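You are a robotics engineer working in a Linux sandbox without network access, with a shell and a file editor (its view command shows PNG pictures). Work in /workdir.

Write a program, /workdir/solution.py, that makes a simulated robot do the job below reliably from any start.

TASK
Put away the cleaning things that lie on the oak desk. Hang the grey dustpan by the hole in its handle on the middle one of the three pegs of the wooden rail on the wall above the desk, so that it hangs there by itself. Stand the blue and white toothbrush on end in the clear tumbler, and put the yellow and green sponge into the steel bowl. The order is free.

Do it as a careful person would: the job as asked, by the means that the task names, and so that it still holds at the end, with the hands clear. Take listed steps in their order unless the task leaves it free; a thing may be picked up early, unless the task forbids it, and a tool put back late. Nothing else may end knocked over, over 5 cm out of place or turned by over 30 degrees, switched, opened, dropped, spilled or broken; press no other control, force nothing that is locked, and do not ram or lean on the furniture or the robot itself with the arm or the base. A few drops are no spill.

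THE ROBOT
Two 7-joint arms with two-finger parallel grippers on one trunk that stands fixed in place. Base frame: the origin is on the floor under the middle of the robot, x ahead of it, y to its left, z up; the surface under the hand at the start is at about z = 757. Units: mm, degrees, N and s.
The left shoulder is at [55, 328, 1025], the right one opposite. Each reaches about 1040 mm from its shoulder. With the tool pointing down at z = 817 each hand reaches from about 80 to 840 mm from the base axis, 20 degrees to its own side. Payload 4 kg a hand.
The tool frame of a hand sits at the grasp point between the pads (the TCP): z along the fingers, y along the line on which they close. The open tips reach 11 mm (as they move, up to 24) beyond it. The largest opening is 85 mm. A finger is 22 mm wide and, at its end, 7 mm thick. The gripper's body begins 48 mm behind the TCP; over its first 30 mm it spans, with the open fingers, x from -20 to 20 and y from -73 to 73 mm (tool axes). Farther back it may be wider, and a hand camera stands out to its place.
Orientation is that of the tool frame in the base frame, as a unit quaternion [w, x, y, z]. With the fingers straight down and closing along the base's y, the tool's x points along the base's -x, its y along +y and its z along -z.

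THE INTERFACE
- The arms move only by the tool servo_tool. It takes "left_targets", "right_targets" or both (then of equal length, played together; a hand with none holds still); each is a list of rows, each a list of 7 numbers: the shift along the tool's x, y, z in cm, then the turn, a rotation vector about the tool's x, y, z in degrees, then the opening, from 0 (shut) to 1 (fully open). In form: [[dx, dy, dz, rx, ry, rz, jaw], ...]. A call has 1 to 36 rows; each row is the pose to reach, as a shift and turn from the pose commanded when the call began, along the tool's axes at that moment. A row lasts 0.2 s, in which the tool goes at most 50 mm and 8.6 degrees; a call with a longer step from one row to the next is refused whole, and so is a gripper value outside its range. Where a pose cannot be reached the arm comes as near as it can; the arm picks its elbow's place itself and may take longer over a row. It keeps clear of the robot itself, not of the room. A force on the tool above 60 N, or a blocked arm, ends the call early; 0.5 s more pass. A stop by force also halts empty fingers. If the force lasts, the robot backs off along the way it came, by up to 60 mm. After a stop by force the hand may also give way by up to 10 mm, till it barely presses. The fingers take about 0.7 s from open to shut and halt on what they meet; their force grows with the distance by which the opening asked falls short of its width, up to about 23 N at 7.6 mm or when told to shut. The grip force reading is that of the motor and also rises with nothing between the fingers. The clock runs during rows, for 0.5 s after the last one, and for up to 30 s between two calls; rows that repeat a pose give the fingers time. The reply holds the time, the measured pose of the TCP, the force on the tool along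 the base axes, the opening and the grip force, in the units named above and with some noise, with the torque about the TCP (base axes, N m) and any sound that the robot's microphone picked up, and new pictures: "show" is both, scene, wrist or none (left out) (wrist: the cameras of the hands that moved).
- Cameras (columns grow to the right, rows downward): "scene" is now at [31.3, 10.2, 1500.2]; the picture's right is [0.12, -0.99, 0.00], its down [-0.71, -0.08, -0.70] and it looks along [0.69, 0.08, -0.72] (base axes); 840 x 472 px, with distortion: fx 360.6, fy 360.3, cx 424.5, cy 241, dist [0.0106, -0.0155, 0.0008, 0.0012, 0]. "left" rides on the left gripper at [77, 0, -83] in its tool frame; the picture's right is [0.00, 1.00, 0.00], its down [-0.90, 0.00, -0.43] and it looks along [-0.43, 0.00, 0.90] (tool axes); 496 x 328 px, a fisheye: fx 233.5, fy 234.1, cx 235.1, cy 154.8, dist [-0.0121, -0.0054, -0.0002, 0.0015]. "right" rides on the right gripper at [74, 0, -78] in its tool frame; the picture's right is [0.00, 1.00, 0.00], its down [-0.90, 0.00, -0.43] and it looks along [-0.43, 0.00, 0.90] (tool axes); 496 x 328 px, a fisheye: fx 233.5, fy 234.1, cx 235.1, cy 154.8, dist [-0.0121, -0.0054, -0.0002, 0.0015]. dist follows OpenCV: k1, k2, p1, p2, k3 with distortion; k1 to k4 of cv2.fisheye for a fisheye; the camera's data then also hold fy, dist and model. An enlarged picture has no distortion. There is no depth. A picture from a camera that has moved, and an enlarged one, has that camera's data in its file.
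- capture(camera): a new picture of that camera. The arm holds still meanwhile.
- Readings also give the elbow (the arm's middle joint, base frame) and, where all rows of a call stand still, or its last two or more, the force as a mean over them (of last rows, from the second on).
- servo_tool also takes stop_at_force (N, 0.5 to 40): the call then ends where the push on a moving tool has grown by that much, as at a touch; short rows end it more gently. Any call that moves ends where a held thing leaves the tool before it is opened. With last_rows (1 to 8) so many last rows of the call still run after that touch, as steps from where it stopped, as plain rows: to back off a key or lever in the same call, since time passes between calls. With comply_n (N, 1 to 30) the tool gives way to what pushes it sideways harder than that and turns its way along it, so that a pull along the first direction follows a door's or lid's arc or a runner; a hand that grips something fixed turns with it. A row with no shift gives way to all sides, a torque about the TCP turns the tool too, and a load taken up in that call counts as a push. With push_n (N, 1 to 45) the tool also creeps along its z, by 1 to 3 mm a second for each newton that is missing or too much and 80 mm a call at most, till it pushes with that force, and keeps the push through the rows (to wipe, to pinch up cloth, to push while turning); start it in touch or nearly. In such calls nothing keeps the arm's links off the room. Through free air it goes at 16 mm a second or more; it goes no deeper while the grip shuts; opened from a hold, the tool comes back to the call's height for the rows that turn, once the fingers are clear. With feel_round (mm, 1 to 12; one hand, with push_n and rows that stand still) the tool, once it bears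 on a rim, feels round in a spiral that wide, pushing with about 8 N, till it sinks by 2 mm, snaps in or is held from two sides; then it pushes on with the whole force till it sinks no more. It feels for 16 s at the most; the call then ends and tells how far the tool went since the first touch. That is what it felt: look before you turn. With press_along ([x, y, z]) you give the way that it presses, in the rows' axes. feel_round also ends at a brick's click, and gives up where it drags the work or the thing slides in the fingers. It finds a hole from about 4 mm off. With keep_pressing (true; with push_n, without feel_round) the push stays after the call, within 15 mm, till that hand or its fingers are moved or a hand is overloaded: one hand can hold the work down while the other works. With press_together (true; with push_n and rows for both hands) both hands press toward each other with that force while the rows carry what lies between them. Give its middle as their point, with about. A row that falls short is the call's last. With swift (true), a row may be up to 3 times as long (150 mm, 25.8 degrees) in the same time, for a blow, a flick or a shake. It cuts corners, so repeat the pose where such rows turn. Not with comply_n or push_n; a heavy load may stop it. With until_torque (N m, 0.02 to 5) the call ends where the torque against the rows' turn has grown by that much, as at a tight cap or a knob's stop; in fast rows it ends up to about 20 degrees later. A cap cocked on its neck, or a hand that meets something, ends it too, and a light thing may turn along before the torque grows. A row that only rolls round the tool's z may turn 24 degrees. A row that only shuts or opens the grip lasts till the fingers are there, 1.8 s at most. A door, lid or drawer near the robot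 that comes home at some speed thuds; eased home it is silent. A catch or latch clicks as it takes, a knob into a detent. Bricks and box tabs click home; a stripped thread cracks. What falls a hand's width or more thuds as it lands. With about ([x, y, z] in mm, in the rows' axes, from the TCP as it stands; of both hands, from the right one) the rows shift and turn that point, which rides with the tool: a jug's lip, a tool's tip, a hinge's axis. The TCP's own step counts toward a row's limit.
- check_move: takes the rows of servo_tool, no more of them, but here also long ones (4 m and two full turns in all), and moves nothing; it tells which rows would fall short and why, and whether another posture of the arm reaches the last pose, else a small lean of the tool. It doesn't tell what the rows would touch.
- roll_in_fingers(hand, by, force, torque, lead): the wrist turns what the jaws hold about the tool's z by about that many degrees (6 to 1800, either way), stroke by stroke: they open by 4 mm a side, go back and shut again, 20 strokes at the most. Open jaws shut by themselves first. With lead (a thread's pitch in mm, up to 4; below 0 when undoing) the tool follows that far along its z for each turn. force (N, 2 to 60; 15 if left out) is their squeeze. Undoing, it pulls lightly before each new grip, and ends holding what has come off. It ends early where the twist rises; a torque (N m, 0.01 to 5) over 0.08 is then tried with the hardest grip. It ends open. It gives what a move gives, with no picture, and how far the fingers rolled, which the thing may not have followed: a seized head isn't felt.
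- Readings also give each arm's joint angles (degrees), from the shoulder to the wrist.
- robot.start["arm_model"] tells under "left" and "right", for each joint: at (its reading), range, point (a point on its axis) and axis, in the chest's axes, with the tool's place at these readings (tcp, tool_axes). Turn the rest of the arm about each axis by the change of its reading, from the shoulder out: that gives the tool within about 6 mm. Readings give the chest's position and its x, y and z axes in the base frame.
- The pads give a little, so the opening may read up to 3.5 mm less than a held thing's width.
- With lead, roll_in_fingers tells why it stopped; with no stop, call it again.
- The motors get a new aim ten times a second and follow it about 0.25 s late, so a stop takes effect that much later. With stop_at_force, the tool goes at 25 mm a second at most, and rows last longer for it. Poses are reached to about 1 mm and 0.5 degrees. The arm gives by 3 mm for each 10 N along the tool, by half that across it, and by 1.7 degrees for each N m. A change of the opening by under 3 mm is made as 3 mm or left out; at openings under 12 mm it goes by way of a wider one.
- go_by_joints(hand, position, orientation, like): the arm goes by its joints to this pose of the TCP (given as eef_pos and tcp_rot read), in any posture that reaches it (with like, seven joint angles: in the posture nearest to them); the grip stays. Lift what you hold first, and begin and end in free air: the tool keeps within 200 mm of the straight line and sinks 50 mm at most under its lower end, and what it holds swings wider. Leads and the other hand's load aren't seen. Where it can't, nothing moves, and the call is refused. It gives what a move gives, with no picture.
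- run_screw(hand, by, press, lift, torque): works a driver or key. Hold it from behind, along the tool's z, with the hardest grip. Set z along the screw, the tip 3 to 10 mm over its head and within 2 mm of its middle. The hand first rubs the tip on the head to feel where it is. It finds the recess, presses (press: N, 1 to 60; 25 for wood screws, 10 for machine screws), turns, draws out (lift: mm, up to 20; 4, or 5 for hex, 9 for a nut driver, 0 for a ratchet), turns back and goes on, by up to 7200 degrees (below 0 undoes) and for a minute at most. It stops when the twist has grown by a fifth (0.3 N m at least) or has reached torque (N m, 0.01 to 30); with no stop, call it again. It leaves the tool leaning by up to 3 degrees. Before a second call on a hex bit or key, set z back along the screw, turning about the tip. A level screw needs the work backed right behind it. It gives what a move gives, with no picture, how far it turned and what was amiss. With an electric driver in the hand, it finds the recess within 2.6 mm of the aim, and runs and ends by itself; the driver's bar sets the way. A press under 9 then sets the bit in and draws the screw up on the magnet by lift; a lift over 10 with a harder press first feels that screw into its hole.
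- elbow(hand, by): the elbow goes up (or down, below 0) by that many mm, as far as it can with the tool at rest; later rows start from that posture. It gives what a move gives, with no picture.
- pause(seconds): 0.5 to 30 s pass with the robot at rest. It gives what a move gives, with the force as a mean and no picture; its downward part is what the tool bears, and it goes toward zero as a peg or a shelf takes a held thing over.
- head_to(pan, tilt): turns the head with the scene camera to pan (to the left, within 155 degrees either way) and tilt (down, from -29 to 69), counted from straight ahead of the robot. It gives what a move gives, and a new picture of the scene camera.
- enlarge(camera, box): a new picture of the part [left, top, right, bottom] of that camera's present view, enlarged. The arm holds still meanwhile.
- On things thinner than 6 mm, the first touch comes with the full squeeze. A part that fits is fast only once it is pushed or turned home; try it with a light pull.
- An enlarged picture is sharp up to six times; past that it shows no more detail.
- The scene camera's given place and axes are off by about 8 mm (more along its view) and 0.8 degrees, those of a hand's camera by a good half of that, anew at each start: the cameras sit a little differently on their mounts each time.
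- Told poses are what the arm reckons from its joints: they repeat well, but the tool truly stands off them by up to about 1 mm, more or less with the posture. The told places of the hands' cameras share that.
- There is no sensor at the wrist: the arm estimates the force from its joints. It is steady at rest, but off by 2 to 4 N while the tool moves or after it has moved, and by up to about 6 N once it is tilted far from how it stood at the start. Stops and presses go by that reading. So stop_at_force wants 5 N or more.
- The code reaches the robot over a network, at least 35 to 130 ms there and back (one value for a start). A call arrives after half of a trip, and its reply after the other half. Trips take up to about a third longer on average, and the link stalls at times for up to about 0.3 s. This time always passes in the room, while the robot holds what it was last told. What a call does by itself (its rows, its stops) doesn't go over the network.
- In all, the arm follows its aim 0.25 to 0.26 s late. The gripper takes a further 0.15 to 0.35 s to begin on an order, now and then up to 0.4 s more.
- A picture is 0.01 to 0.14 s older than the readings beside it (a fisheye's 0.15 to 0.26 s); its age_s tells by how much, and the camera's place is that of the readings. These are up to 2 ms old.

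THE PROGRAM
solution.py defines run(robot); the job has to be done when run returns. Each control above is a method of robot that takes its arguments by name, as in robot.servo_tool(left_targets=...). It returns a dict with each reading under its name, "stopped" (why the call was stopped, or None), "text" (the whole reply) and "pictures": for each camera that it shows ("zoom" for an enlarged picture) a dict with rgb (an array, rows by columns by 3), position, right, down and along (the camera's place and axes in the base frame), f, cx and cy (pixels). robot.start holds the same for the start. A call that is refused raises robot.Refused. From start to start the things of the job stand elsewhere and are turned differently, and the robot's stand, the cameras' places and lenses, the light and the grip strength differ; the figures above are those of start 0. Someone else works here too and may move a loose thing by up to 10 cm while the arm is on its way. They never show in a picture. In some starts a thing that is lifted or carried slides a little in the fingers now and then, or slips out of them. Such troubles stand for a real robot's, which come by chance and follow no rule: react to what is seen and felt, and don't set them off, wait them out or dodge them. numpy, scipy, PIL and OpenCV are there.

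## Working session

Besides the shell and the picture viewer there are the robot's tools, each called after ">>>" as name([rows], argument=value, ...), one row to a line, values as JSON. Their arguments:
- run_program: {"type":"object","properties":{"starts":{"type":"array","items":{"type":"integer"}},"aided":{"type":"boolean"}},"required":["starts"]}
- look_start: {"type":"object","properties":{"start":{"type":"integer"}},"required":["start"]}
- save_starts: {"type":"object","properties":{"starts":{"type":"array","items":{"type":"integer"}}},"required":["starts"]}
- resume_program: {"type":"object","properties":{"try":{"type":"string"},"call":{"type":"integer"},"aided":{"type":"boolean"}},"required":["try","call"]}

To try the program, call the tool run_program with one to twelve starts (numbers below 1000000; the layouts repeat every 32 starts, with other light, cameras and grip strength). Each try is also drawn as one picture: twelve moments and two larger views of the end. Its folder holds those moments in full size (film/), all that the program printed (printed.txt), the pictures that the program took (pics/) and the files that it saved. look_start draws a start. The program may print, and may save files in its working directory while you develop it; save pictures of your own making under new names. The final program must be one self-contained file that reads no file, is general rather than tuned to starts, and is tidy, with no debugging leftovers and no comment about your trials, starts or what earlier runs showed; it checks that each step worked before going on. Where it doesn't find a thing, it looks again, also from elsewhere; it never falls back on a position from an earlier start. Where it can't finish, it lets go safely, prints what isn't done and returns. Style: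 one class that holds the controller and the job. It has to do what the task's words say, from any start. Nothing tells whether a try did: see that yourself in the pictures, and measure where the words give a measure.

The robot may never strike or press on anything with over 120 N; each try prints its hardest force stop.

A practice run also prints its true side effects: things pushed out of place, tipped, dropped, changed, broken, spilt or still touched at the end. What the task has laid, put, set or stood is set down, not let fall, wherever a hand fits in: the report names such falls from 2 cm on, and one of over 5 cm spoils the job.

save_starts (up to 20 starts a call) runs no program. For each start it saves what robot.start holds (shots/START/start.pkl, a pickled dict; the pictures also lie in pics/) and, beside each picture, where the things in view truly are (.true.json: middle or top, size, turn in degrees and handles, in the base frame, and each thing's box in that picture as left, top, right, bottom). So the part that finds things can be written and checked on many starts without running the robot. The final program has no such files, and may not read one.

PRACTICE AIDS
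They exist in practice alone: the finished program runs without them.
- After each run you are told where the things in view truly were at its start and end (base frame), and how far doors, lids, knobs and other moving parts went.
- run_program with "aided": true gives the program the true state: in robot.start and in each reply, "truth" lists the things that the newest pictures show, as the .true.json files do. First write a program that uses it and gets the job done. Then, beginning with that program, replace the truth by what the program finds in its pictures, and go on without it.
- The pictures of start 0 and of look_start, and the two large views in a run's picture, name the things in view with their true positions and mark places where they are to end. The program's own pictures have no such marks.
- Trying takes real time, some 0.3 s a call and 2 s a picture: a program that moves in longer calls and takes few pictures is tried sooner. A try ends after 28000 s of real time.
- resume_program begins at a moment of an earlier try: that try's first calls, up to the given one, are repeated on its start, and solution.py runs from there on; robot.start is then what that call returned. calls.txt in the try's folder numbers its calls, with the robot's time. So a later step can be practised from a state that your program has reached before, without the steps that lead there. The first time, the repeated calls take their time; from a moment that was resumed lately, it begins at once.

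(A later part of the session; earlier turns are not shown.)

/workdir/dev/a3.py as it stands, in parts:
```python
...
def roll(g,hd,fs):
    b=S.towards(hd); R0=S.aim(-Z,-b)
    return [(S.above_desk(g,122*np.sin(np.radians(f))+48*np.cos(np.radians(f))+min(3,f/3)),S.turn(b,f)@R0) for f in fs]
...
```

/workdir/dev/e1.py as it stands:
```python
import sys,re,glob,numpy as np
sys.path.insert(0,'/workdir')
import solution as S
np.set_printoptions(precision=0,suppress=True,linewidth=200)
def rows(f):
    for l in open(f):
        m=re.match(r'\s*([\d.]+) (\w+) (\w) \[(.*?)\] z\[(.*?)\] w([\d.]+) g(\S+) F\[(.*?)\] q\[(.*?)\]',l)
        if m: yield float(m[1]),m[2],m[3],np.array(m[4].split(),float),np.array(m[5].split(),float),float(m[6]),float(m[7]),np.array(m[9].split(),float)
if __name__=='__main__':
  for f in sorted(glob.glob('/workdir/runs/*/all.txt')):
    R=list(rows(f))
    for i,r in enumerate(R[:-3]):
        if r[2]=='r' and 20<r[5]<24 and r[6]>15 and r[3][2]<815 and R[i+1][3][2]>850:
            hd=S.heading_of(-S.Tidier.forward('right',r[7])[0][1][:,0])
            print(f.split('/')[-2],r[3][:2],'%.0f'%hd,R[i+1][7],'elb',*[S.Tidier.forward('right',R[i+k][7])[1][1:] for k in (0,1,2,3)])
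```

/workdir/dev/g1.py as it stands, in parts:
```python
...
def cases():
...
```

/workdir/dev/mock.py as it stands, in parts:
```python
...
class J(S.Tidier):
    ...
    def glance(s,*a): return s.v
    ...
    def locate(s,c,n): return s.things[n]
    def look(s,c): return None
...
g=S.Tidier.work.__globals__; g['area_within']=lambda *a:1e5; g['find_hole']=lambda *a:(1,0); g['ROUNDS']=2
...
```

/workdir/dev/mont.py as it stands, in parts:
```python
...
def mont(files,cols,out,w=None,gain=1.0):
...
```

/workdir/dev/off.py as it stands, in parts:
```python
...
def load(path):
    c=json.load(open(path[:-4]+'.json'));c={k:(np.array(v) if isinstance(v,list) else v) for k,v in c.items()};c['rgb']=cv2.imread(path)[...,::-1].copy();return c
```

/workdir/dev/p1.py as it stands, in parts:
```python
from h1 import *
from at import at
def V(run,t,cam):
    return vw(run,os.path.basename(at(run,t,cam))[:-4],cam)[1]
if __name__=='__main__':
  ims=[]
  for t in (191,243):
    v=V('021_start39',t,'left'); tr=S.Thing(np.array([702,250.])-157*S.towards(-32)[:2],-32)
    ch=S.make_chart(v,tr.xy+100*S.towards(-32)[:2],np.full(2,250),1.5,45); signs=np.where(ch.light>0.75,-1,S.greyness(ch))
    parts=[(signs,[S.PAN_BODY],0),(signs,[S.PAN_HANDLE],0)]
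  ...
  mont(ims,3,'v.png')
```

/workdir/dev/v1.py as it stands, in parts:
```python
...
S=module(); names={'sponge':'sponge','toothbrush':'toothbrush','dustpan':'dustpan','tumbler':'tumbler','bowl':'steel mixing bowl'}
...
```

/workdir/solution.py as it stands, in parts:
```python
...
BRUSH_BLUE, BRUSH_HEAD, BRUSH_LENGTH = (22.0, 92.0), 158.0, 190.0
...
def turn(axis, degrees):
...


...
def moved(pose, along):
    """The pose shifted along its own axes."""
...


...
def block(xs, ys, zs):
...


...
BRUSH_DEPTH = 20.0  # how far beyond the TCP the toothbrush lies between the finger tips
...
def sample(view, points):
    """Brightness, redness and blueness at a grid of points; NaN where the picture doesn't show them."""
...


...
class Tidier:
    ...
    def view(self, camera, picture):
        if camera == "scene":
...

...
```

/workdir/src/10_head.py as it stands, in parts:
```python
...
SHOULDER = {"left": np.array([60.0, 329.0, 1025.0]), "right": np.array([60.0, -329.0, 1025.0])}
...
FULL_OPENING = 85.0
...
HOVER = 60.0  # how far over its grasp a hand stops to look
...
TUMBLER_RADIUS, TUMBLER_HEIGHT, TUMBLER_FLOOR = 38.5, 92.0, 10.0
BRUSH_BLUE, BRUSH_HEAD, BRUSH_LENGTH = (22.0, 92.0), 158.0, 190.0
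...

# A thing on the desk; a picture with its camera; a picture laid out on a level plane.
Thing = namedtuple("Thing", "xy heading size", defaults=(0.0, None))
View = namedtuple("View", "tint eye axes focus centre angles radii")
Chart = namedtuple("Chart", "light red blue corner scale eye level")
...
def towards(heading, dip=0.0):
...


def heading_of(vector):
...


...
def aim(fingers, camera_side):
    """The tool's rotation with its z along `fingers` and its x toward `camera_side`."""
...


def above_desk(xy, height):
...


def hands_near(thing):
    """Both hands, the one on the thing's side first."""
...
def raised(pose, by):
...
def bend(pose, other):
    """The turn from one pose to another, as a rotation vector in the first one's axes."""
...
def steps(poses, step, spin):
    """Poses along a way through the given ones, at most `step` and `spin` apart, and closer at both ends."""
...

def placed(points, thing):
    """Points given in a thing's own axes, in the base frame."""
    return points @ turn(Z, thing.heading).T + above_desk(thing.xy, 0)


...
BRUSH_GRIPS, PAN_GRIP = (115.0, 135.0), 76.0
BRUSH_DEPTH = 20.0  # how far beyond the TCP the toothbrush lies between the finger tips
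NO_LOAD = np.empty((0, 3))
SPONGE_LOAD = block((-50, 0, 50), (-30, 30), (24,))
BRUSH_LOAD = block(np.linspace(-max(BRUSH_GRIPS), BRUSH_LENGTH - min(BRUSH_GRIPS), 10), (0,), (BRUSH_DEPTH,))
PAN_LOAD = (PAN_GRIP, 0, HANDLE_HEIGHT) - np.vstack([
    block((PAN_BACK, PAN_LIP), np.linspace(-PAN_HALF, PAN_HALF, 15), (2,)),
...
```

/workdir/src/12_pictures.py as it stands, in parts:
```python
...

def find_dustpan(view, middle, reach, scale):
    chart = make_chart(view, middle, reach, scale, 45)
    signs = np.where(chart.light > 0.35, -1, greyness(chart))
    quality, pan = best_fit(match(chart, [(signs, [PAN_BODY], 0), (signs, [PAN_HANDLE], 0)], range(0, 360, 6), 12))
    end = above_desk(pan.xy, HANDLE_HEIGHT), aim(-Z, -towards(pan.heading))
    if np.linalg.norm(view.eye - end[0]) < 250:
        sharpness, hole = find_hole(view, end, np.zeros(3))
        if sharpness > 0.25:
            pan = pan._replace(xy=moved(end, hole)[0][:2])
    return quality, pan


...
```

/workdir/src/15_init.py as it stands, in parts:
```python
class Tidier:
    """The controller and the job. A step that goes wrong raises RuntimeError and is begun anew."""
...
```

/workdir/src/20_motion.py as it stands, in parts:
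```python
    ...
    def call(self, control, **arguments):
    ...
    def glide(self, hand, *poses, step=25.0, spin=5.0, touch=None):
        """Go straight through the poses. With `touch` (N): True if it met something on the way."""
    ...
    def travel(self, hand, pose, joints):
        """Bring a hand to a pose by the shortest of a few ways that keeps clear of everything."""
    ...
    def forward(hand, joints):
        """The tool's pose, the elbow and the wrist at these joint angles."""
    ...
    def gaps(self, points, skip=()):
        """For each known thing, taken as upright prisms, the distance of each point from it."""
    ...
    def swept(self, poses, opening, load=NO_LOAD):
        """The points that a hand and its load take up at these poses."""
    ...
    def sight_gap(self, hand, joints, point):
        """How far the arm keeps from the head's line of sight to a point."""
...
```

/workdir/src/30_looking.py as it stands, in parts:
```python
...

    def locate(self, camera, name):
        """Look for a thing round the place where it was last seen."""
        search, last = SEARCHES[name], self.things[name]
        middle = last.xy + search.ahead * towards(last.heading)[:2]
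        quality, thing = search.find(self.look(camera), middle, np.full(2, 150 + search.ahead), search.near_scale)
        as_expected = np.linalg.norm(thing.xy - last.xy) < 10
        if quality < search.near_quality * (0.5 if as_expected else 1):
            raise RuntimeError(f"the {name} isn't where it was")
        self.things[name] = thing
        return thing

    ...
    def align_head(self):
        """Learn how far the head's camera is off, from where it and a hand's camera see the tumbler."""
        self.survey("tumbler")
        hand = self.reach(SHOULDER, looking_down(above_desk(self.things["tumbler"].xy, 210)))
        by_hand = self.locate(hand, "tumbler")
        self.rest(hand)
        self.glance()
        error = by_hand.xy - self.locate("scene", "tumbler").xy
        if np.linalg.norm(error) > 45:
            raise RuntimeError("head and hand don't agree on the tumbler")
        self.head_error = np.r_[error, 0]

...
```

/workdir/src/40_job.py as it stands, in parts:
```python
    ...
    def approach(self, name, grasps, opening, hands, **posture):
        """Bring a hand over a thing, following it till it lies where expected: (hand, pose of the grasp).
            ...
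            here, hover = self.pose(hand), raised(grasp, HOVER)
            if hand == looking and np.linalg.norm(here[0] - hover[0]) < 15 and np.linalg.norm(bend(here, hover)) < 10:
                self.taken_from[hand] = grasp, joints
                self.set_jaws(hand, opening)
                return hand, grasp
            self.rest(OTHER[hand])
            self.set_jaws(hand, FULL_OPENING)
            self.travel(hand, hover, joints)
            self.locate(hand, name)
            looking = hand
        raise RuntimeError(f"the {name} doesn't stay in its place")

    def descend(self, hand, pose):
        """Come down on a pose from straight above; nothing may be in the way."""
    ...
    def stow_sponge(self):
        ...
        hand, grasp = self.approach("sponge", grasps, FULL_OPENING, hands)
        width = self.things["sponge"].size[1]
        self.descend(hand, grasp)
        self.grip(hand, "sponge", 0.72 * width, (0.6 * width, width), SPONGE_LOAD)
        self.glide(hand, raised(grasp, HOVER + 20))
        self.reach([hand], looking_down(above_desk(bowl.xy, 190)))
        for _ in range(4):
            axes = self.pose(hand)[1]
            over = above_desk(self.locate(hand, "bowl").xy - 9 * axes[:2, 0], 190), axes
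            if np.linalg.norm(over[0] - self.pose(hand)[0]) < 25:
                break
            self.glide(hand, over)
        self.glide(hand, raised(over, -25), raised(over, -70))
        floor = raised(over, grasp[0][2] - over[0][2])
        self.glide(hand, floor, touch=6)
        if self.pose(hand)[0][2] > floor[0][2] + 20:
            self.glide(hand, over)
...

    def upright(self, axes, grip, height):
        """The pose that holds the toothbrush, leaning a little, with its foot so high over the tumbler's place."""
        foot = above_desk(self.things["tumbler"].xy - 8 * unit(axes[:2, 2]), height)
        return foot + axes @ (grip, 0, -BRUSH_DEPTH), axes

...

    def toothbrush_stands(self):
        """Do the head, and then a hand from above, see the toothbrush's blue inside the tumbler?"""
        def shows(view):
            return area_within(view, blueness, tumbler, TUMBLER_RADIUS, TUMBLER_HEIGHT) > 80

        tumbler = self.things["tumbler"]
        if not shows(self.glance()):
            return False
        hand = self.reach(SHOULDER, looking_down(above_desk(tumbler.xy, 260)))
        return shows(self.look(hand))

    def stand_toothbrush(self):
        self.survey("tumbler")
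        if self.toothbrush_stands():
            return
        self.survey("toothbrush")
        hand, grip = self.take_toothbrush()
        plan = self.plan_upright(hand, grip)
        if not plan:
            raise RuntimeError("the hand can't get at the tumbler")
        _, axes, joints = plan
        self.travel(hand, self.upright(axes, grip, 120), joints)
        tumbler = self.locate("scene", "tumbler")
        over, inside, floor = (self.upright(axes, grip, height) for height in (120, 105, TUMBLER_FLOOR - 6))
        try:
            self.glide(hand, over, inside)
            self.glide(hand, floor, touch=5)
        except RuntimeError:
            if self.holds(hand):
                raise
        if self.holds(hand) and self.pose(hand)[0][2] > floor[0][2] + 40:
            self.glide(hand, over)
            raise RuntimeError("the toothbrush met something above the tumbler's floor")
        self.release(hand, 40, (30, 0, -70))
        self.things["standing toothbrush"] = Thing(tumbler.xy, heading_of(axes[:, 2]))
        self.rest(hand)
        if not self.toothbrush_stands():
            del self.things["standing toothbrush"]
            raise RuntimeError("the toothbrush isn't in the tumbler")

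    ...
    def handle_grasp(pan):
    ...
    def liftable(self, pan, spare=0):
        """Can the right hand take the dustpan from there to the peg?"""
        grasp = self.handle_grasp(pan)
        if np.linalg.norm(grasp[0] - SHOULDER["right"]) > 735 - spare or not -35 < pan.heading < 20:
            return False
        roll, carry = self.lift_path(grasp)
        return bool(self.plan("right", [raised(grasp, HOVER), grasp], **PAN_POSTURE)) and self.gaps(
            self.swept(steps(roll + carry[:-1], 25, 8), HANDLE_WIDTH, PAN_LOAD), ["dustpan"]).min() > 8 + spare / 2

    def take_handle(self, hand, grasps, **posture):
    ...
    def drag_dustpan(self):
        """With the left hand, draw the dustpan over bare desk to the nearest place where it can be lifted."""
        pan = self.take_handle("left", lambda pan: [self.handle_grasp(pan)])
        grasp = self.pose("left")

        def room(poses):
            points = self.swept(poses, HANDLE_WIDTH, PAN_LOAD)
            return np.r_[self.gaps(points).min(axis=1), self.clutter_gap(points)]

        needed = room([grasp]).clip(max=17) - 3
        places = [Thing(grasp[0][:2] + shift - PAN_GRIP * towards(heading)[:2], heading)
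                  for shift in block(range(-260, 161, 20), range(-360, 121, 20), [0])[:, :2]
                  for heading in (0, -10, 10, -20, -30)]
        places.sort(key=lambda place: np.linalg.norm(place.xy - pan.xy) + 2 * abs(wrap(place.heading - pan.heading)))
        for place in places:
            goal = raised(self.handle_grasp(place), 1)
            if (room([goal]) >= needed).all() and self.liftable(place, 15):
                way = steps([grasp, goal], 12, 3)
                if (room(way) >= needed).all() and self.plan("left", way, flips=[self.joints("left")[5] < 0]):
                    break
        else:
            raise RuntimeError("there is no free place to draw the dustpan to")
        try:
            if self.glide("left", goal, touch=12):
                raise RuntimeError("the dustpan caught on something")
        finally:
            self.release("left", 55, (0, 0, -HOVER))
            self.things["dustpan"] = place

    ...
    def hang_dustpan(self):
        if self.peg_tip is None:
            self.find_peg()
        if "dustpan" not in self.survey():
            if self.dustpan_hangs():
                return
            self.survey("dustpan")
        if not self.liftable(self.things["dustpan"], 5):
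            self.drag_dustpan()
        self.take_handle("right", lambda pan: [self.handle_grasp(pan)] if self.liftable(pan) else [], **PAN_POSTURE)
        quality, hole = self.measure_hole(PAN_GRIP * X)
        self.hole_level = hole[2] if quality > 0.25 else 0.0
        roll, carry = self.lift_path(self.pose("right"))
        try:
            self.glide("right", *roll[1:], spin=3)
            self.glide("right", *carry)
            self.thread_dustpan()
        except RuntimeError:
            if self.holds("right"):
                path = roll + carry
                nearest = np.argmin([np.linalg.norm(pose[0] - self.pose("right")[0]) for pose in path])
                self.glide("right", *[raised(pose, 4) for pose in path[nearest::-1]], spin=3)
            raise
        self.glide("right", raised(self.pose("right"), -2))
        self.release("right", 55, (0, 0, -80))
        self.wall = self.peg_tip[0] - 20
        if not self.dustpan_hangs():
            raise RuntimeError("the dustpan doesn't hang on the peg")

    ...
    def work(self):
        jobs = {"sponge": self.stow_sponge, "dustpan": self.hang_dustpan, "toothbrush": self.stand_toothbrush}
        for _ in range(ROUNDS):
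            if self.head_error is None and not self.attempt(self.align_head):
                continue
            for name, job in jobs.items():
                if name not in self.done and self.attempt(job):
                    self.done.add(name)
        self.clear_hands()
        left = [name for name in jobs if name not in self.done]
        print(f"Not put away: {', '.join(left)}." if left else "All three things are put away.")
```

View /workdir/dev/v.png

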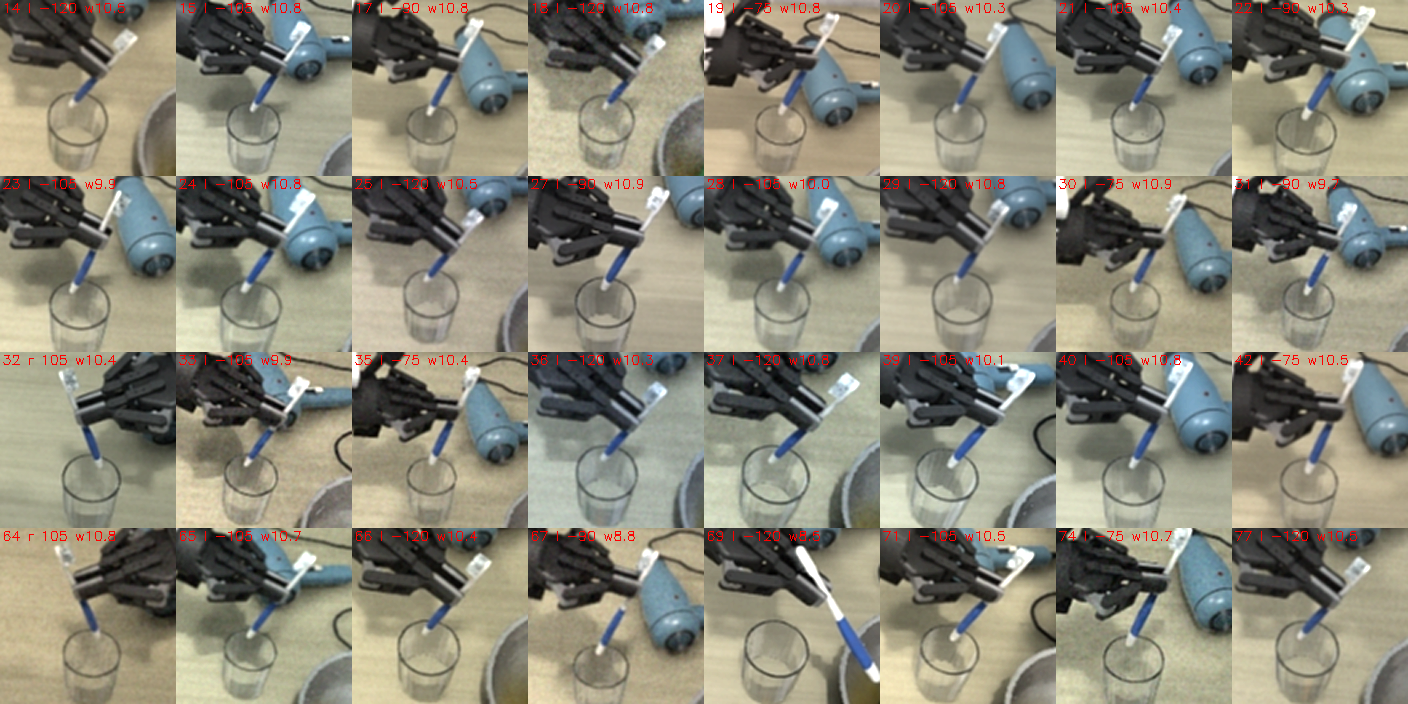

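```bash
cd /workdir/dev && cat > g2.py <<'E'
from g1 import *
from solution import *
Hold = namedtuple("Hold", "grip swivel depth", defaults=(0.0, BRUSH_DEPTH))
def find_held_toothbrush(view, pose):
    holds = block(range(85, 166, 3), range(-30, 81, 2), BRUSH_DEPTH + np.arange(-8, 9, 2))
    grip, swivel, depth = holds.T[..., None, None]
    along = np.cos(np.radians(swivel)) * pose[1][:, 0] - np.sin(np.radians(swivel)) * pose[1][:, 2]
    marks = np.arange(3.0, 110.0, 6.0)
    points = pose[0] + depth * pose[1][:, 2] + (marks[:, None] - grip) * along
    across = np.cross(along, pose[0] - view.eye)
    across *= 10 / np.linalg.norm(across, axis=-1, keepdims=True)
    left, middle, right = (sample(view, points + side * across) for side in (-1, 0, 1))
    light, _, blue = np.clip(np.nan_to_num(middle - np.maximum(left, right)) / 0.25, -0.3, 1)
    coloured, foot = (marks > BRUSH_BLUE[0]) & (marks < BRUSH_BLUE[1]), marks < BRUSH_BLUE[0]
    scores = (blue[:, coloured].sum(axis=1) - blue[:, ~coloured].clip(min=0).sum(axis=1) + light[:, foot].sum(axis=1)) / (coloured | foot).sum()
    return scores.max(), Hold(*holds[scores > scores.max() - 0.03].mean(axis=0))
if __name__=='__main__':
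  import time
  for run,t,hand,v,pose,w in cases():
    t0=time.time(); q,h=find_held_toothbrush(v,pose)
    foot=np.array([0,h.depth])+h.grip*np.array([-np.cos(np.radians(h.swivel)),np.sin(np.radians(h.swivel))])
    far=find_held_toothbrush(v,moved(pose,(0,0,0))[:1]+(pose[1]@turn(Z,180),))[0]
    print(run[9:],w,'%.2f'%q,np.round(h,1),foot.round(),'none %.2f'%far,'%.2f'%(time.time()-t0))
E
python3 g2.py
```

```text
14 10.5 0.84 [132.  -4.  24.] [-131.   15.] none 0.25 0.20
15 10.8 0.89 [118.   0.  22.] [-118.   22.] none 0.17 0.17
17 10.8 0.88 [123.   1.  20.] [-123.   22.] none 0.12 0.18
18 10.8 0.86 [126.  -2.  28.] [-125.   24.] none 0.36 0.18
19 10.8 0.88 [115.  -1.  21.] [-115.   19.] none 0.14 0.18
20 10.3 0.86 [126.   4.  13.] [-126.   21.] none 0.09 0.18
21 10.4 0.86 [123.  -0.  20.] [-123.   19.] none 0.15 0.19
22 10.3 0.90 [122.  -0.  21.] [-122.   20.] none 0.05 0.18
23 9.9 0.89 [126.  -2.  18.] [-125.   14.] none 0.10 0.18
24 10.8 0.90 [127.  -1.  21.] [-127.   19.] none 0.18 0.18
25 10.5 0.86 [128.  -5.  25.] [-128.   14.] none 0.31 0.20
27 10.9 0.85 [118.  -2.  23.] [-117.   19.] none 0.26 0.18
28 10.0 0.89 [128.   1.  20.] [-128.   23.] none 0.18 0.20
29 10.8 0.83 [125.  -2.  21.] [-125.   17.] none 0.28 0.18
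30 10.9 0.84 [121.   1.  18.] [-121.   20.] none 0.03 0.22
31 9.7 0.88 [134.   0.  23.] [-134.   24.] none 0.13 0.18
32 10.4 0.81 [128.   0.  18.] [-128.   18.] none 0.18 0.18
33 9.9 0.87 [129.  -0.  20.] [-129.   19.] none 0.22 0.18
35 10.4 0.86 [118.  -3.  28.] [-118.   21.] none 0.04 0.19
36 10.3 0.84 [125.  -3.  23.] [-125.   18.] none 0.23 0.18
37 10.8 0.85 [133.   4.  12.] [-133.   21.] none 0.29 0.18
39 10.1 0.84 [126.   3.  21.] [-126.   27.] none 0.12 0.21
40 10.8 0.88 [121.   0.  24.] [-121.   24.] none 0.17 0.19
42 10.5 0.87 [126.  -1.  24.] [-126.   23.] none 0.03 0.18
64 10.8 0.82 [118.   0.  18.] [-118.   18.] none 0.20 0.19
65 10.7 0.91 [118.  -1.  21.] [-118.   20.] none 0.19 0.18
66 10.4 0.80 [125.  -2.  21.] [-125.   16.] none 0.24 0.18
67 8.8 0.87 [143.   4.  16.] [-142.   25.] none 0.06 0.18
69 8.5 0.95 [133.  65.  19.] [-56. 140.] none 0.26 0.19
71 10.5 0.81 [122.   2.  20.] [-122.   25.] none 0.18 0.20
74 10.7 0.87 [117.  -3.  21.] [-117.   15.] none 0.15 0.20
77 10.5 0.79 [138.  -4.  24.] [-138.   15.] none 0.18 0.18
```

```bash
cd /workdir/dev && cat > g3.py <<'E'
from g2 import *
for run,t,hand,v,pose,w in cases():
    q,h=find_held_toothbrush(v,pose)
    L=[l for l in open(f'/workdir/runs/{run}/all.txt') if float(l.split()[0])>t+0.05]
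    R=[r for r in rows(f'/workdir/runs/{run}/all.txt') if r[0]>t+0.05]
    r=R[1]
    print(run[9:],'%.0f'%h.grip,'down %.1f'%(pose[0][2]-r[3][2]),'foot h %.1f'%(r[3][2]-757-h.grip*np.cos(np.radians(17-h.swivel))-h.depth*np.sin(np.radians(17))),'stop' if 'force' in L[1] else '', 'start z %.0f'%pose[0][2])
E
python3 g3.py
```

```text
14 132 down 105.0 foot h 0.6 stop start z 992
15 118 down 108.3 foot h 7.6 stop start z 992
17 123 down 106.4 foot h 5.0 stop start z 992
18 126 down 106.9 foot h 1.9 stop start z 993
19 115 down 107.8 foot h 11.9 stop start z 992
20 126 down 103.5 foot h 6.0 stop start z 993
21 123 down 105.4 foot h 6.8 stop start z 993
22 122 down 103.3 foot h 9.6 stop start z 992
23 126 down 102.4 foot h 9.7 stop start z 993
24 127 down 106.7 foot h 2.2 stop start z 993
25 128 down 105.2 foot h 3.9 stop start z 992
27 118 down 107.1 foot h 10.7 stop start z 993
28 128 down 101.8 foot h 5.0 stop start z 993
29 125 down 108.2 foot h 3.1 stop start z 993
30 121 down 107.9 foot h 6.0 stop start z 993
31 134 down 94.4 foot h 6.4 stop start z 993
32 128 down 103.6 foot h 3.9 stop start z 992
33 129 down 98.6 foot h 7.7 stop start z 993
35 118 down 115.6 foot h 0.9  start z 992
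36 125 down 105.0 foot h 6.0 stop start z 992
37 133 down 106.5 foot h -4.3 stop start z 992
39 126 down 101.6 foot h 5.8 stop start z 993
40 121 down 109.4 foot h 3.4 stop start z 992
42 126 down 102.5 foot h 5.4 stop start z 992
64 118 down 107.1 foot h 10.1 stop start z 992
65 118 down 106.0 foot h 11.0 stop start z 993
66 125 down 105.0 foot h 5.8 stop start z 992
67 143 down 107.7 foot h 3.3 stop start z 1012
69 133 down 115.2 foot h 26.6  start z 993
71 122 down 102.9 foot h 8.4 stop start z 992
74 117 down 106.6 foot h 12.9 stop start z 993
77 138 down 103.8 foot h -4.1 stop start z 993
```

```bash
cd /workdir && cp -r src /tmp/src_022 && python3 - <<'E'
import re
def sub(f,a,b,n=1):
    s=open(f).read(); assert s.count(a)>=1,(f,a); 
    if n==1: assert s.count(a)==1,(f,a,s.count(a))
    open(f,'w').write(s.replace(a,b))
H,P,W,L,J='src/10_head.py','src/12_pictures.py','src/13_wall.py','src/30_looking.py','src/40_job.py'
sub(H,'''# A thing on the desk; a picture with its camera; a picture laid out on a level plane.
Thing = namedtuple("Thing", "xy heading size", defaults=(0.0, None))
''','''# A thing on the desk; the toothbrush in the fingers; a picture with its camera; a picture laid out on a level plane.
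Thing = namedtuple("Thing", "xy heading size", defaults=(0.0, None))
Hold = namedtuple("Hold", "grip swivel depth")
''')
sub(H,'''BRUSH_LOAD = block(np.linspace(-max(BRUSH_GRIPS), BRUSH_LENGTH - min(BRUSH_GRIPS), 10), (0,), (BRUSH_DEPTH,))
''','')
sub(H,'''BRUSH_DEPTH = 20.0  # how far beyond the TCP the toothbrush lies between the finger tips
''','''BRUSH_DEPTH = 20.0  # how far beyond the TCP the toothbrush lies between the finger tips
BRUSH_LEAN = 17.0  # how it leans as it goes into the tumbler
''')
sub(H,'''def placed(points, thing):''','''def held_brush(hold):
    """Points along the toothbrush from its foot up, in the tool's axes."""
    return hold.depth * Z + np.outer(np.linspace(0, BRUSH_LENGTH, 10) - hold.grip, turn(Y, hold.swivel) @ X)


def placed(points, thing):''')
sub(P,'''def find_dustpan(view''','''def find_held_toothbrush(view, pose):
    """(quality, hold): how the toothbrush sits between the pads, from its blue stretch and its white foot."""
    holds = block(range(85, 166, 3), range(-30, 81, 2), BRUSH_DEPTH + np.arange(-8, 9, 2))
    grip, swivel, depth = holds.T[..., None, None]
    along = np.cos(np.radians(swivel)) * pose[1][:, 0] - np.sin(np.radians(swivel)) * pose[1][:, 2]
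    across = np.cross(along, pose[0] - view.eye)
    across /= np.linalg.norm(across, axis=-1, keepdims=True)
    marks = np.arange(3.0, 110.0, 6.0)
    points = pose[0] + depth * pose[1][:, 2] + (marks[:, None] - grip) * along
    left, middle, right = (sample(view, points + side * across) for side in (-10, 0, 10))
    light, _, blue = np.clip(np.nan_to_num(middle - np.maximum(left, right)) / 0.25, -0.3, 1)
    foot, neck = marks < BRUSH_BLUE[0], marks > BRUSH_BLUE[1]
    scores = (np.where(foot | neck, -blue.clip(min=0), blue) + light * foot).sum(axis=1) / (~neck).sum()
    return scores.max(), Hold(*holds[scores > scores.max() - 0.03].mean(axis=0))


def find_dustpan(view''')
sub(L,'''    def locate(self, camera, name):''','''    def locate(self, view, name):''')
sub(L,'search.find(self.look(camera), middle,','search.find(view, middle,')
sub(L,'self.locate(hand, "tumbler")','self.locate(self.look(hand), "tumbler")')
sub(L,'''        self.glance()
        error = by_hand.xy - self.locate("scene", "tumbler").xy''','''        error = by_hand.xy - self.locate(self.glance(), "tumbler").xy''')
sub(J,'self.locate(hand, name)','self.locate(self.look(hand), name)')
sub(J,'self.locate(hand, "bowl")','self.locate(self.look(hand), "bowl")')
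s=open(J).read()
a=s.index('    def upright(self'); b=s.index('    def toothbrush_stands')
s=s[:a]+'''    def upright(self, heading, hold, height):
        """The pose that holds the toothbrush, leaning a little, with its foot so high over the tumbler's place."""
        axes = aim(towards(heading, BRUSH_LEAN), Z) @ turn(Y, -hold.swivel)
        foot = above_desk(self.things["tumbler"].xy - 8 * towards(heading)[:2], height)
        return foot - axes @ held_brush(hold)[0], axes

    def plan_upright(self, hand, hold):
        """(cost, heading, joint angles) for the best side from which to lower the toothbrush, or None."""
        options = []
        for heading in (*range(-135, -44, 15), *range(45, 136, 15)):
            poses = [self.upright(heading, hold, height) for height in (120, 60, TUMBLER_FLOOR)]
            plan = self.plan(hand, [*poses, moved(poses[-1], (30, 0, -70))])
            room = self.gaps(self.swept(poses, 40), ["tumbler"]).min()
            if plan and room > 10:
                in_view = self.sight_gap(hand, plan[1][0], above_desk(self.things["tumbler"].xy, TUMBLER_HEIGHT))
                crossing_over = heading * SHOULDER[hand][1] > 0
                cost = plan[0] + 5 * max(0, 40 - room) + 15 * max(0, 35 - in_view) + 150 * crossing_over
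                options.append((cost, heading, plan[1][0]))
        return min(options, default=None)

    def take_toothbrush(self):
        """Pinch the neck with the finger tips on the desk, and lift: (hand, hold)."""
        def grasps(brush):
            along = towards(brush.heading)
            return [(above_desk(brush.xy + grip * along[:2], 26), aim(-Z, along)) for grip in BRUSH_GRIPS]

        hold = Hold(BRUSH_GRIPS[0], 0.0, BRUSH_DEPTH)
        hands = [hand for hand in hands_near(self.things["toothbrush"]) if self.plan_upright(hand, hold)]
        hand, grasp = self.approach("toothbrush", grasps, 28, hands)
        hold = hold._replace(grip=np.linalg.norm(grasp[0][:2] - self.things["toothbrush"].xy))
        self.descend(hand, raised(grasp, 3))
        self.call("servo_tool", **{hand + "_targets": [[0, 0, 0, 0, 0, 0, 28 / FULL_OPENING]] * 6}, push_n=6)
        self.grip(hand, "toothbrush", 0, (6, 17), held_brush(hold))
        self.glide(hand, raised(grasp, HOVER), step=15)
        return hand, hold

    def poise_toothbrush(self, hand, hold):
        """Bring its foot over the tumbler, allowing for how it has shifted in the fingers: (heading, hold)."""
        for _ in range(4):
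            plan = self.plan_upright(hand, hold)
            if not plan:
                raise RuntimeError("the hand can't get at the tumbler")
            _, heading, joints = plan
            self.travel(hand, self.upright(heading, hold, 120), joints)
            view = self.look("scene")
            quality, hold = find_held_toothbrush(view, self.pose(hand))
            if quality < 0.45:
                raise RuntimeError("the toothbrush isn't to be seen in the fingers")
            self.load[hand] = held_brush(hold)
            self.locate(view, "tumbler")
            here, over = self.pose(hand), self.upright(heading, hold, 120)
            if np.linalg.norm(over[0] - here[0]) < 35 and np.linalg.norm(bend(here, over)) < 10:
                return heading, hold
        raise RuntimeError("the toothbrush keeps shifting")

'''+s[b:]
a=s.index('        hand, grip = self.take_toothbrush()'); b=s.index('        try:\n            self.glide(hand, over, inside)')
s=s[:a]+'''        hand, hold = self.take_toothbrush()
        heading, hold = self.poise_toothbrush(hand, hold)
        over, inside, floor = (self.upright(heading, hold, height) for height in (120, 105, TUMBLER_FLOOR - 14))
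'''+s[b:]
open(J,'w').write(s)
sub(J,'floor[0][2] + 40:','floor[0][2] + 45:')
sub(J,'Thing(tumbler.xy, heading_of(axes[:, 2]))','Thing(self.things["tumbler"].xy, heading)')
sub(J,'not -35 < pan.heading < 20','not -8 < pan.heading < 16')
sub(J,'for heading in (0, -10, 10, -20, -30)]','for heading in (0, 10)]')
sub(J,'''        pan = self.take_handle("left", lambda pan: [self.handle_grasp(pan)])
''','''        grasp = self.handle_grasp(self.things["dustpan"])
        straightening = steps([grasp, (grasp[0], aim(-Z, -X))], 12, 20)
        flips = [flipped for flipped in (False, True) if self.plan("left", straightening, flips=[flipped])]
        pan = self.take_handle("left", lambda pan: [self.handle_grasp(pan)], flips=flips)
''')
sub(J,'''            self.glide("right", *roll[1:], spin=3)
''','''            self.glide("right", *roll[1:], spin=3)
            if self.state["right_elbow"][2] < SHOULDER["right"][2] + 150:
                raise RuntimeError("the elbow has sunk too low to pass over the desk")
''')
E
dev/build.sh && cat dev/mock.py
```

```text
from v1 import *
from a3 import follow
from scipy.spatial.transform import Rotation
X,Y,Z=np.eye(3)
class Refused(Exception): pass
class Bot:
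    Refused=Refused
    def __init__(s,k):
        s.start=pickle.load(open(f'/workdir/shots/{k}/start.pkl','rb')); s.q={h:np.array(s.start[h+'_joint angles']) for h in('left','right')}; s.w={'left':85,'right':85}; s.f={'left':0,'right':0}; s.t=0; s.log=[]; s.marg=99
    def rep(s,stopped=None):
        d={'stopped':stopped,'pictures':{'scene':s.start['pictures']['scene']}}
        for h in s.q:
            p,R=S.Tidier.forward(h,s.q[h])[0]; x,y,z,w=Rotation.from_matrix(R).as_quat()
            d.update({h+'_eef_pos':p,h+'_tcp_rot':[w,x,y,z],h+'_joint angles':s.q[h],h+'_width':s.w[h],h+'_grasp_force':s.f[h]})
        return d
    def servo_tool(s,stop_at_force=None,push_n=None,**kw):
        (k,rows),=kw.items(); h=k[:-8]; p,R=S.Tidier.forward(h,s.q[h])[0]; rows=np.array(rows)
        assert len(rows)<=36; d=np.diff(np.vstack([np.zeros(7),rows]),axis=0); assert np.linalg.norm(d[:,:3],axis=1).max()<5 and np.linalg.norm(d[:,3:6],axis=1).max()<8.6
        t=follow(h,s.q[h],[(p+R@r[:3]*10,R@Rotation.from_rotvec(r[3:6],degrees=True).as_matrix()) for r in rows]); s.q[h]=t[-1]
        m=np.minimum(t-s.lim[:,0],s.lim[:,1]-t).min(0); jump=np.abs(np.diff(t,axis=0)).max(initial=0)
        if m.min()<4 or jump>18: s.log.append('!%s j%d m%.0f jump%.0f at %s'%(h[0],m.argmin()+1,m.min(),jump,p.round()))
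        o=rows[-1,6]*85; n=s.cur; wd={'sponge':47,'toothbrush':10.7,'dustpan':21.5}.get(n,0)
        s.w[h],s.f[h]=(wd,20) if o<wd else (o,0); s.t+=0.2*len(rows)+.6
        return s.rep('force' if stop_at_force==8 else None)
    def go_by_joints(s,hand,position,orientation,like):
        s.t+=np.abs(s.q[hand]-like).max()/20+1; s.q[hand]=np.array(like); return s.rep()
    def head_to(s,**k): return s.rep()
    def pause(s,**k): return s.rep()
class J(S.Tidier):
    def setup(s,k,move=None):
        T=json.load(open(f'../shots/{k}/pics/000_scene.true.json')); T=T if isinstance(T,list) else T['things']
        s.T={n:S.Thing(*true(T,n),S.SPONGE_SIZES[0] if n=='sponge' else None) for n in names}; s.robot.lim=s.limits
        v=s.view('scene',s.robot.start['pictures']['scene']); s.head_error=np.r_[s.T['bowl'].xy-S.find_bowl(v,S.DESK_MIDDLE,S.DESK_REACH,3)[1].xy,0]; s.v=s.view('scene',s.robot.start['pictures']['scene'])
        s.tip=np.r_[s.T['dustpan'].xy+[157+290-33,-350],1227]; s.cl=None; s.robot.cur=None
    def glance(s,*a): return s.v
    def spot(s,v,n): s.things[n]=s.T[n]; return True
    def survey(s,*w):
        d=s.done; s.done=set() if s.cl is None else d; r=super().survey(*w); s.done=d; s.cl=s.cl or s.clutter; s.clutter=s.cl; s.robot.cur=w[0] if w else 'dustpan'; return r
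    def locate(s,c,n): return s.things[n]
    def look(s,c): return None
    def zoom(s,*a): return None
    def find_peg(s):
        s.wall=s.tip[0]+68; s.reach(['right'],[S.moved((s.tip,S.PEG_AXES),(-45,0,-90))],flips=[True],swivels=[-15])
        for y in (-24,24): s.glide('right',S.moved((s.tip,S.PEG_AXES),(-75,y,-20)))
        s.glide('right',S.moved((s.tip,S.PEG_AXES),(-75,0,-90))); s.peg_tip=s.tip
    def measure_hole(s,h): return 1,np.array([76,0,0.])
    def drag_dustpan(s):
        a=s.things['dustpan']; t0=time.time(); super().drag_dustpan(); b=s.things['dustpan']; s.robot.log.append('drag %s h%d %.1fs'%((b.xy-a.xy).round(),b.heading,time.time()-t0)); s.T['dustpan']=b
    def grip(s,h,n,*a): s.robot.log.append(n[0]+h[0]); super().grip(h,n,*a)
    def toothbrush_stands(s): return 'standing toothbrush' in s.things and super().toothbrush_stands()
    def plan_upright(s,h,g):
        r=super().plan_upright(h,g); s.g=round(g); s.up=getattr(s,'up',{}); s.up[h[0]]=r and (round(S.heading_of(r[1][:,2])),round(s.sight_gap(h,r[2],S.above_desk(s.things['tumbler'].xy,92)))); return r
g=S.Tidier.work.__globals__; g['area_within']=lambda *a:1e5; g['find_hole']=lambda *a:(1,0); g['ROUNDS']=2
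if __name__=='__main__':
  ims=[]
  for k in map(int,sys.argv[1:] or range(32)):
    b=Bot(k); j=J(b); j.setup(k); print(k,end=' '); j.work(); print('   t%.0f'%b.t,getattr(j,'g',None),*b.log,flush=True)
    im=np.full((256,156,3),255,np.uint8); P=((j.cl.data-(S.DESK_MIDDLE-S.DESK_REACH))/5).round().astype(int); im[P[:,1],P[:,0]]=0
    cv2.polylines(im,[((S.placed(S.block((112,328),(-122,122),(0,)),j.T['dustpan'])[[0,1,3,2],:2]-(S.DESK_MIDDLE-S.DESK_REACH))/5).astype(np.int32)],True,(0,0,255)); ims.append(im.transpose(1,0,2)[::-1,::-1])
  from mont import mont
  mont(ims,6,'v.png')
```

```bash
cd /workdir/dev && python3 - <<'E'
s=open('mock.py').read()
s=s.replace("h+'_grasp_force':s.f[h]})","h+'_grasp_force':s.f[h],h+'_elbow':S.Tidier.forward(h,s.q[h])[1]})")
a=s.index("    def plan_upright"); b=s.index("g=S.Tidier")
s=s[:a]+'''    def poise_toothbrush(s,h,hold):
        g['find_held_toothbrush']=lambda *a:(1,hold._replace(swivel=SW[0],grip=hold.grip+SW[1]))
        r=super().poise_toothbrush(h,hold); s.g=(round(hold.grip),r[0],round(s.sight_gap(h,s.joints(h),S.above_desk(s.things['tumbler'].xy,92)))); return r
import os
SW=[float(x) for x in os.environ.get('SW','0,7').split(',')]
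'''+s[b:]
s=s.replace("  from mont import mont\n  mont(ims,6,'v.png')","")
open('mock.py','w').write(s)
E
nproc; (python3 mock.py > /tmp/m0.txt 2>&1 &  SW=65,15 python3 mock.py > /tmp/m1.txt 2>&1 & SW=35,10 python3 mock.py > /tmp/m2.txt 2>&1 & SW=-15,0 python3 mock.py > /tmp/m3.txt 2>&1; wait); for i in 0 1 2 3; do echo == $i; tr -d '\n' < /tmp/m$i.txt | sed 's/All three things are put away.//g; s/\([0-9]\+\)    t/\n\1 t/g' | cut -c1-170; done
```

```text
2
== 0

0 t172 (115, 105, 59) sr dl drag [-40. -40.] h0 0.4s dr tr
1 t174 (115, -105, 62) sr dl drag [-40. -40.] h0 0.4s dr tl
2 t157 (115, -120, 46) sr dl drag [-40. -40.] h0 0.1s dr tl
3 t166 (135, -90, 69) sr dl drag [-120.    0.] h0 0.8s dr tl
4 t165 (115, -120, 45) sr dl drag [-40. -40.] h0 0.3s dr tl
5 t144 (115, -105, 47) sr dr tl
6 t160 (115, -105, 62) sr dl drag [-60. -60.] h0 0.4s dr tl
7 t140 (115, -105, 50) sr dr tl
8 t152 (115, -105, 62) sr dl drag [-40. -40.] h0 0.4s dr tl
9 t169 (115, -75, 45) sr dl drag [-120.    0.] h0 0.7s dr tl
10 t178 (115, -75, 37) sr dl drag [-40. -40.] h0 0.3s dr tl
11 t175 (115, -90, 51) sr dl drag [-60. -60.] h0 0.5s dr tl
12 t161 (115, -75, 44) sr dl drag [-160.  -20.] h0 1.4s dr tl
13 t159 (115, -120, 44) sr dl drag [-40. -40.] h0 0.5s dr tl
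14 t166 (115, -120, 43) sr dl drag [-40. -40.] h0 0.3s dr tl
15 t170 (115, -105, 63) sr dl drag [-60. -60.] h0 0.5s dr tl
16 t167 (115, 105, 66) sr dl drag [-80.   0.] h0 0.5s dr tr
17 t177 (115, -90, 60) sr dl drag [-100.  -20.] h0 0.8s dr tl
18 t157 (115, -120, 46) sr dl drag [-40. -40.] h0 0.4s dr tl
19 t154 (115, -75, 35) sr dr tl
20 t165 (115, -105, 65) sr dl drag [-80.   0.] h0 0.6s dr tl
21 t166 (115, -105, 58) sr dl drag [-60. -60.] h0 0.5s dr tl
22 t178 (115, -75, 36) sr dl drag [-40. -40.] h0 0.4s dr tl
23 t165 (115, -105, 62) sr dl drag [-40. -40.] h0 0.4s dr tl
24 t167 (115, -105, 66) sr dl drag [-40. -40.] h0 0.4s dr tl
25 t174 (115, -120, 44) sr dl drag [-40. -40.] h0 0.4s dr tl
26 t164 (115, 120, 47) sr dl drag [-40. -40.] h0 0.4s dr tr
27 t179 (115, -90, 53) sr dl drag [-40. -40.] h0 0.4s dr tl
28 t169 (135, -105, 70) sr dl drag [-40. -40.] h0 0.5s dr tl
29 t157 (115, -120, 47) sr dl drag [-60. -60.] h0 0.3s dr tl
30 t149 (115, -75, 35) sr dr tl
31 t167 (115, -90, 51) sr dl drag [-40. -40.] h0 0.3s dr tl
== 1

0 t175 (115, 135, 57) sr dl drag [-40. -40.] h0 0.4s dr tr
1 t182 (115, -105, 78) sr dl drag [-40. -40.] h0 0.4s dr tl
2 t165 (115, -135, 46) sr dl drag [-40. -40.] h0 0.2s dr tl
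3 t173 (135, -105, 92) sr dl drag [-120.    0.] h0 0.8s dr tl
4 t172 (115, -135, 46) sr dl drag [-40. -40.] h0 0.3s dr tl
5 t151 (115, -135, 46) sr dr tl
6 t167 (115, -105, 74) sr dl drag [-60. -60.] h0 0.4s dr tl
7 t147 (115, -120, 68) sr dr tl
8 t158 (115, -135, 60) sr dl drag [-40. -40.] h0 0.4s dr tl
9 t175 (115, -105, 83) sr dl drag [-120.    0.] h0 0.8s dr tl
10 t183 (115, -105, 79) sr dl drag [-40. -40.] h0 0.4s dr tl
11 t181 (115, -120, 64) sr dl drag [-60. -60.] h0 0.5s dr tl
12 t166 (115, -105, 78) sr dl drag [-160.  -20.] h0 1.1s dr tl
13 t167 (115, -135, 45) sr dl drag [-40. -40.] h0 0.4s dr tl
14 t174 (115, -135, 45) sr dl drag [-40. -40.] h0 0.5s dr tl
15 t177 (115, -120, 70) sr dl drag [-60. -60.] h0 0.6s dr tl
16 t171 (115, 120, 73) sr dl drag [-80.   0.] h0 0.7s dr tr
17 t184 (115, -105, 81) sr dl drag [-100.  -20.] h0 0.6s dr tl
18 t165 (115, -135, 48) sr dl drag [-40. -40.] h0 0.4s dr tl
19 t161 (115, -105, 80) sr dr tl
20 t170 (115, -135, 64) sr dl drag [-80.   0.] h0 0.5s dr tl
21 t172 (115, -135, 55) sr dl drag [-60. -60.] h0 0.5s dr tl
22 t184 (115, -105, 82) sr dl drag [-40. -40.] h0 0.3s dr tl
23 t172 (115, -135, 60) sr dl drag [-40. -40.] h0 0.2s dr tl
24 t174 (115, -105, 79) sr dl drag [-40. -40.] h0 0.4s dr tl
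25 t181 (115, -135, 45) sr dl drag [-40. -40.] h0 0.4s dr tl
26 t169 (115, 135, 49) sr dl drag [-40. -40.] h0 0.3s dr tr
27 t184 (115, -120, 60) sr dl drag [-40. -40.] h0 0.2s dr tl
28 t176 (135, -120, 77) sr dl drag [-40. -40.] h0 0.4s dr tl
29 t164 (115, -135, 48) sr dl drag [-60. -60.] h0 0.4s dr tl
30 t154 (115, -105, 77) sr dr tl
31 t172 (115, -105, 79) sr dl drag [-40. -40.] h0 0.1s dr tl
== 2

0 t174 (115, 120, 61) sr dl drag [-40. -40.] h0 0.4s dr tr
1 t177 (115, -120, 68) sr dl drag [-40. -40.] h0 0.4s dr tl
2 t160 (115, -135, 47) sr dl drag [-40. -40.] h0 0.4s dr tl
3 t169 (135, -105, 86) sr dl drag [-120.    0.] h0 0.8s dr tl
4 t168 (115, -135, 47) sr dl drag [-40. -40.] h0 0.3s dr tl
5 t149 (115, -120, 54) sr dr tl
6 t163 (115, -120, 64) sr dl drag [-60. -60.] h0 0.6s dr tl
7 t144 (115, -120, 64) sr dr tl
8 t155 (115, -120, 63) sr dl drag [-40. -40.] h0 0.4s dr tl
9 t174 (115, -90, 81) sr dl drag [-120.    0.] h0 1.4s dr tl
10 t183 (115, -90, 72) sr dl drag [-40. -40.] h0 0.4s dr tl
11 t180 (115, -105, 65) sr dl drag [-60. -60.] h0 0.6s dr tl
12 t166 (115, -90, 78) sr dl drag [-160.  -20.] h0 1.4s dr tl
13 t163 (115, -135, 46) sr dl drag [-40. -40.] h0 0.3s dr tl
14 t169 (115, -135, 45) sr dl drag [-40. -40.] h0 0.3s dr tl
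15 t173 (115, -120, 64) sr dl drag [-60. -60.] h0 0.5s dr tl
16 t169 (115, 120, 67) sr dl drag [-80.   0.] h0 0.6s dr tr
17 t180 (115, -105, 75) sr dl drag [-100.  -20.] h0 0.6s dr tl
18 t161 (115, -135, 48) sr dl drag [-40. -40.] h0 0.1s dr tl
19 t159 (115, -90, 70) sr dr tl
20 t168 (115, -120, 67) sr dl drag [-80.   0.] h0 0.6s dr tl
21 t168 (115, -120, 60) sr dl drag [-60. -60.] h0 0.6s dr tl
22 t184 (115, -90, 73) sr dl drag [-40. -40.] h0 0.3s dr tl
23 t168 (115, -120, 63) sr dl drag [-40. -40.] h0 0.4s dr tl
24 t170 (115, -120, 69) sr dl drag [-40. -40.] h0 0.4s dr tl
25 t177 (115, -135, 46) sr dl drag [-40. -40.] h0 0.5s dr tl
26 t168 (115, 135, 50) sr dl drag [-40. -40.] h0 0.5s dr tr
27 t184 (115, -105, 62) sr dl drag [-40. -40.] h0 0.7s dr tl
28 t171 (135, -120, 72) sr dl drag [-40. -40.] h0 0.5s dr tl
29 t160 (115, -135, 49) sr dl drag [-60. -60.] h0 0.5s dr tl
30 t154 (115, -90, 69) sr dr tl
31 t172 (115, -105, 74) sr dl drag [-40. -40.] h0 0.1s dr tl
== 3

0 t174 (115, 120, 54) sr dl drag [-40. -40.] h0 0.4s dr tr
1 t176 (115, -105, 54) sr dl drag [-40. -40.] h0 0.4s dr tl
2 t159 (115, -120, 46) sr dl drag [-40. -40.] h0 0.3s dr tl
3 t168 (135, -90, 58) sr dl drag [-120.    0.] h0 0.8s dr tl
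4 t166 (115, -120, 46) sr dl drag [-40. -40.] h0 0.3s dr tl
5 t146 (115, -105, 42) sr dr tl
6 t162 (115, -105, 57) sr dl drag [-60. -60.] h0 0.6s dr tl
7 t141 (115, -105, 45) sr dr tl
8 t154 (115, -105, 59) sr dl drag [-40. -40.] h0 0.1s dr tl
9 t171 (115, -75, 35) sr dl drag [-120.    0.] h0 1.2s dr tl
10 t179 (115, -90, 48) sr dl drag [-40. -40.] h0 0.5s dr tl
11 t177 (115, -90, 45) sr dl drag [-60. -60.] h0 0.6s dr tl
12 t163 (115, -75, 36) sr dl drag [-160.  -20.] h0 1.1s dr tl
13 t161 (115, -120, 45) sr dl drag [-40. -40.] h0 0.3s dr tl
14 t168 (115, -120, 44) sr dl drag [-40. -40.] h0 0.4s dr tl
15 t172 (115, -105, 58) sr dl drag [-60. -60.] h0 0.8s dr tl
16 t170 (115, 105, 61) sr dl drag [-80.   0.] h0 0.4s dr tr
17 t179 (115, -90, 51) sr dl drag [-100.  -20.] h0 0.8s dr tl
18 t159 (115, -120, 47) sr dl drag [-40. -40.] h0 0.1s dr tl
19 t155 (115, -90, 45) sr dr tl
20 t167 (115, -105, 61) sr dl drag [-80.   0.] h0 0.6s dr tl
21 t167 (115, -105, 57) sr dl drag [-60. -60.] h0 0.5s dr tl
22 t180 (115, -90, 44) sr dl drag [-40. -40.] h0 0.4s dr tl
23 t167 (115, -105, 58) sr dl drag [-40. -40.] h0 0.4s dr tl
24 t169 (115, -105, 60) sr dl drag [-40. -40.] h0 0.4s dr tl
25 t176 (115, -120, 44) sr dl drag [-40. -40.] h0 0.4s dr tl
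26 t187 (115, -45, 7) sr dl drag [-40. -40.] h0 0.4s dr tr
27 t181 (115, -90, 47) sr dl drag [-40. -40.] h0 0.4s dr tl
28 t170 (135, -105, 63) sr dl drag [-40. -40.] h0 0.5s dr tl
29 t158 (115, -120, 47) sr dl drag [-60. -60.] h0 0.5s dr tl
30 t150 (115, -90, 46) sr dr tl
31 t168 (115, -90, 43) sr dl drag [-40. -40.] h0 0.3s dr tl
```

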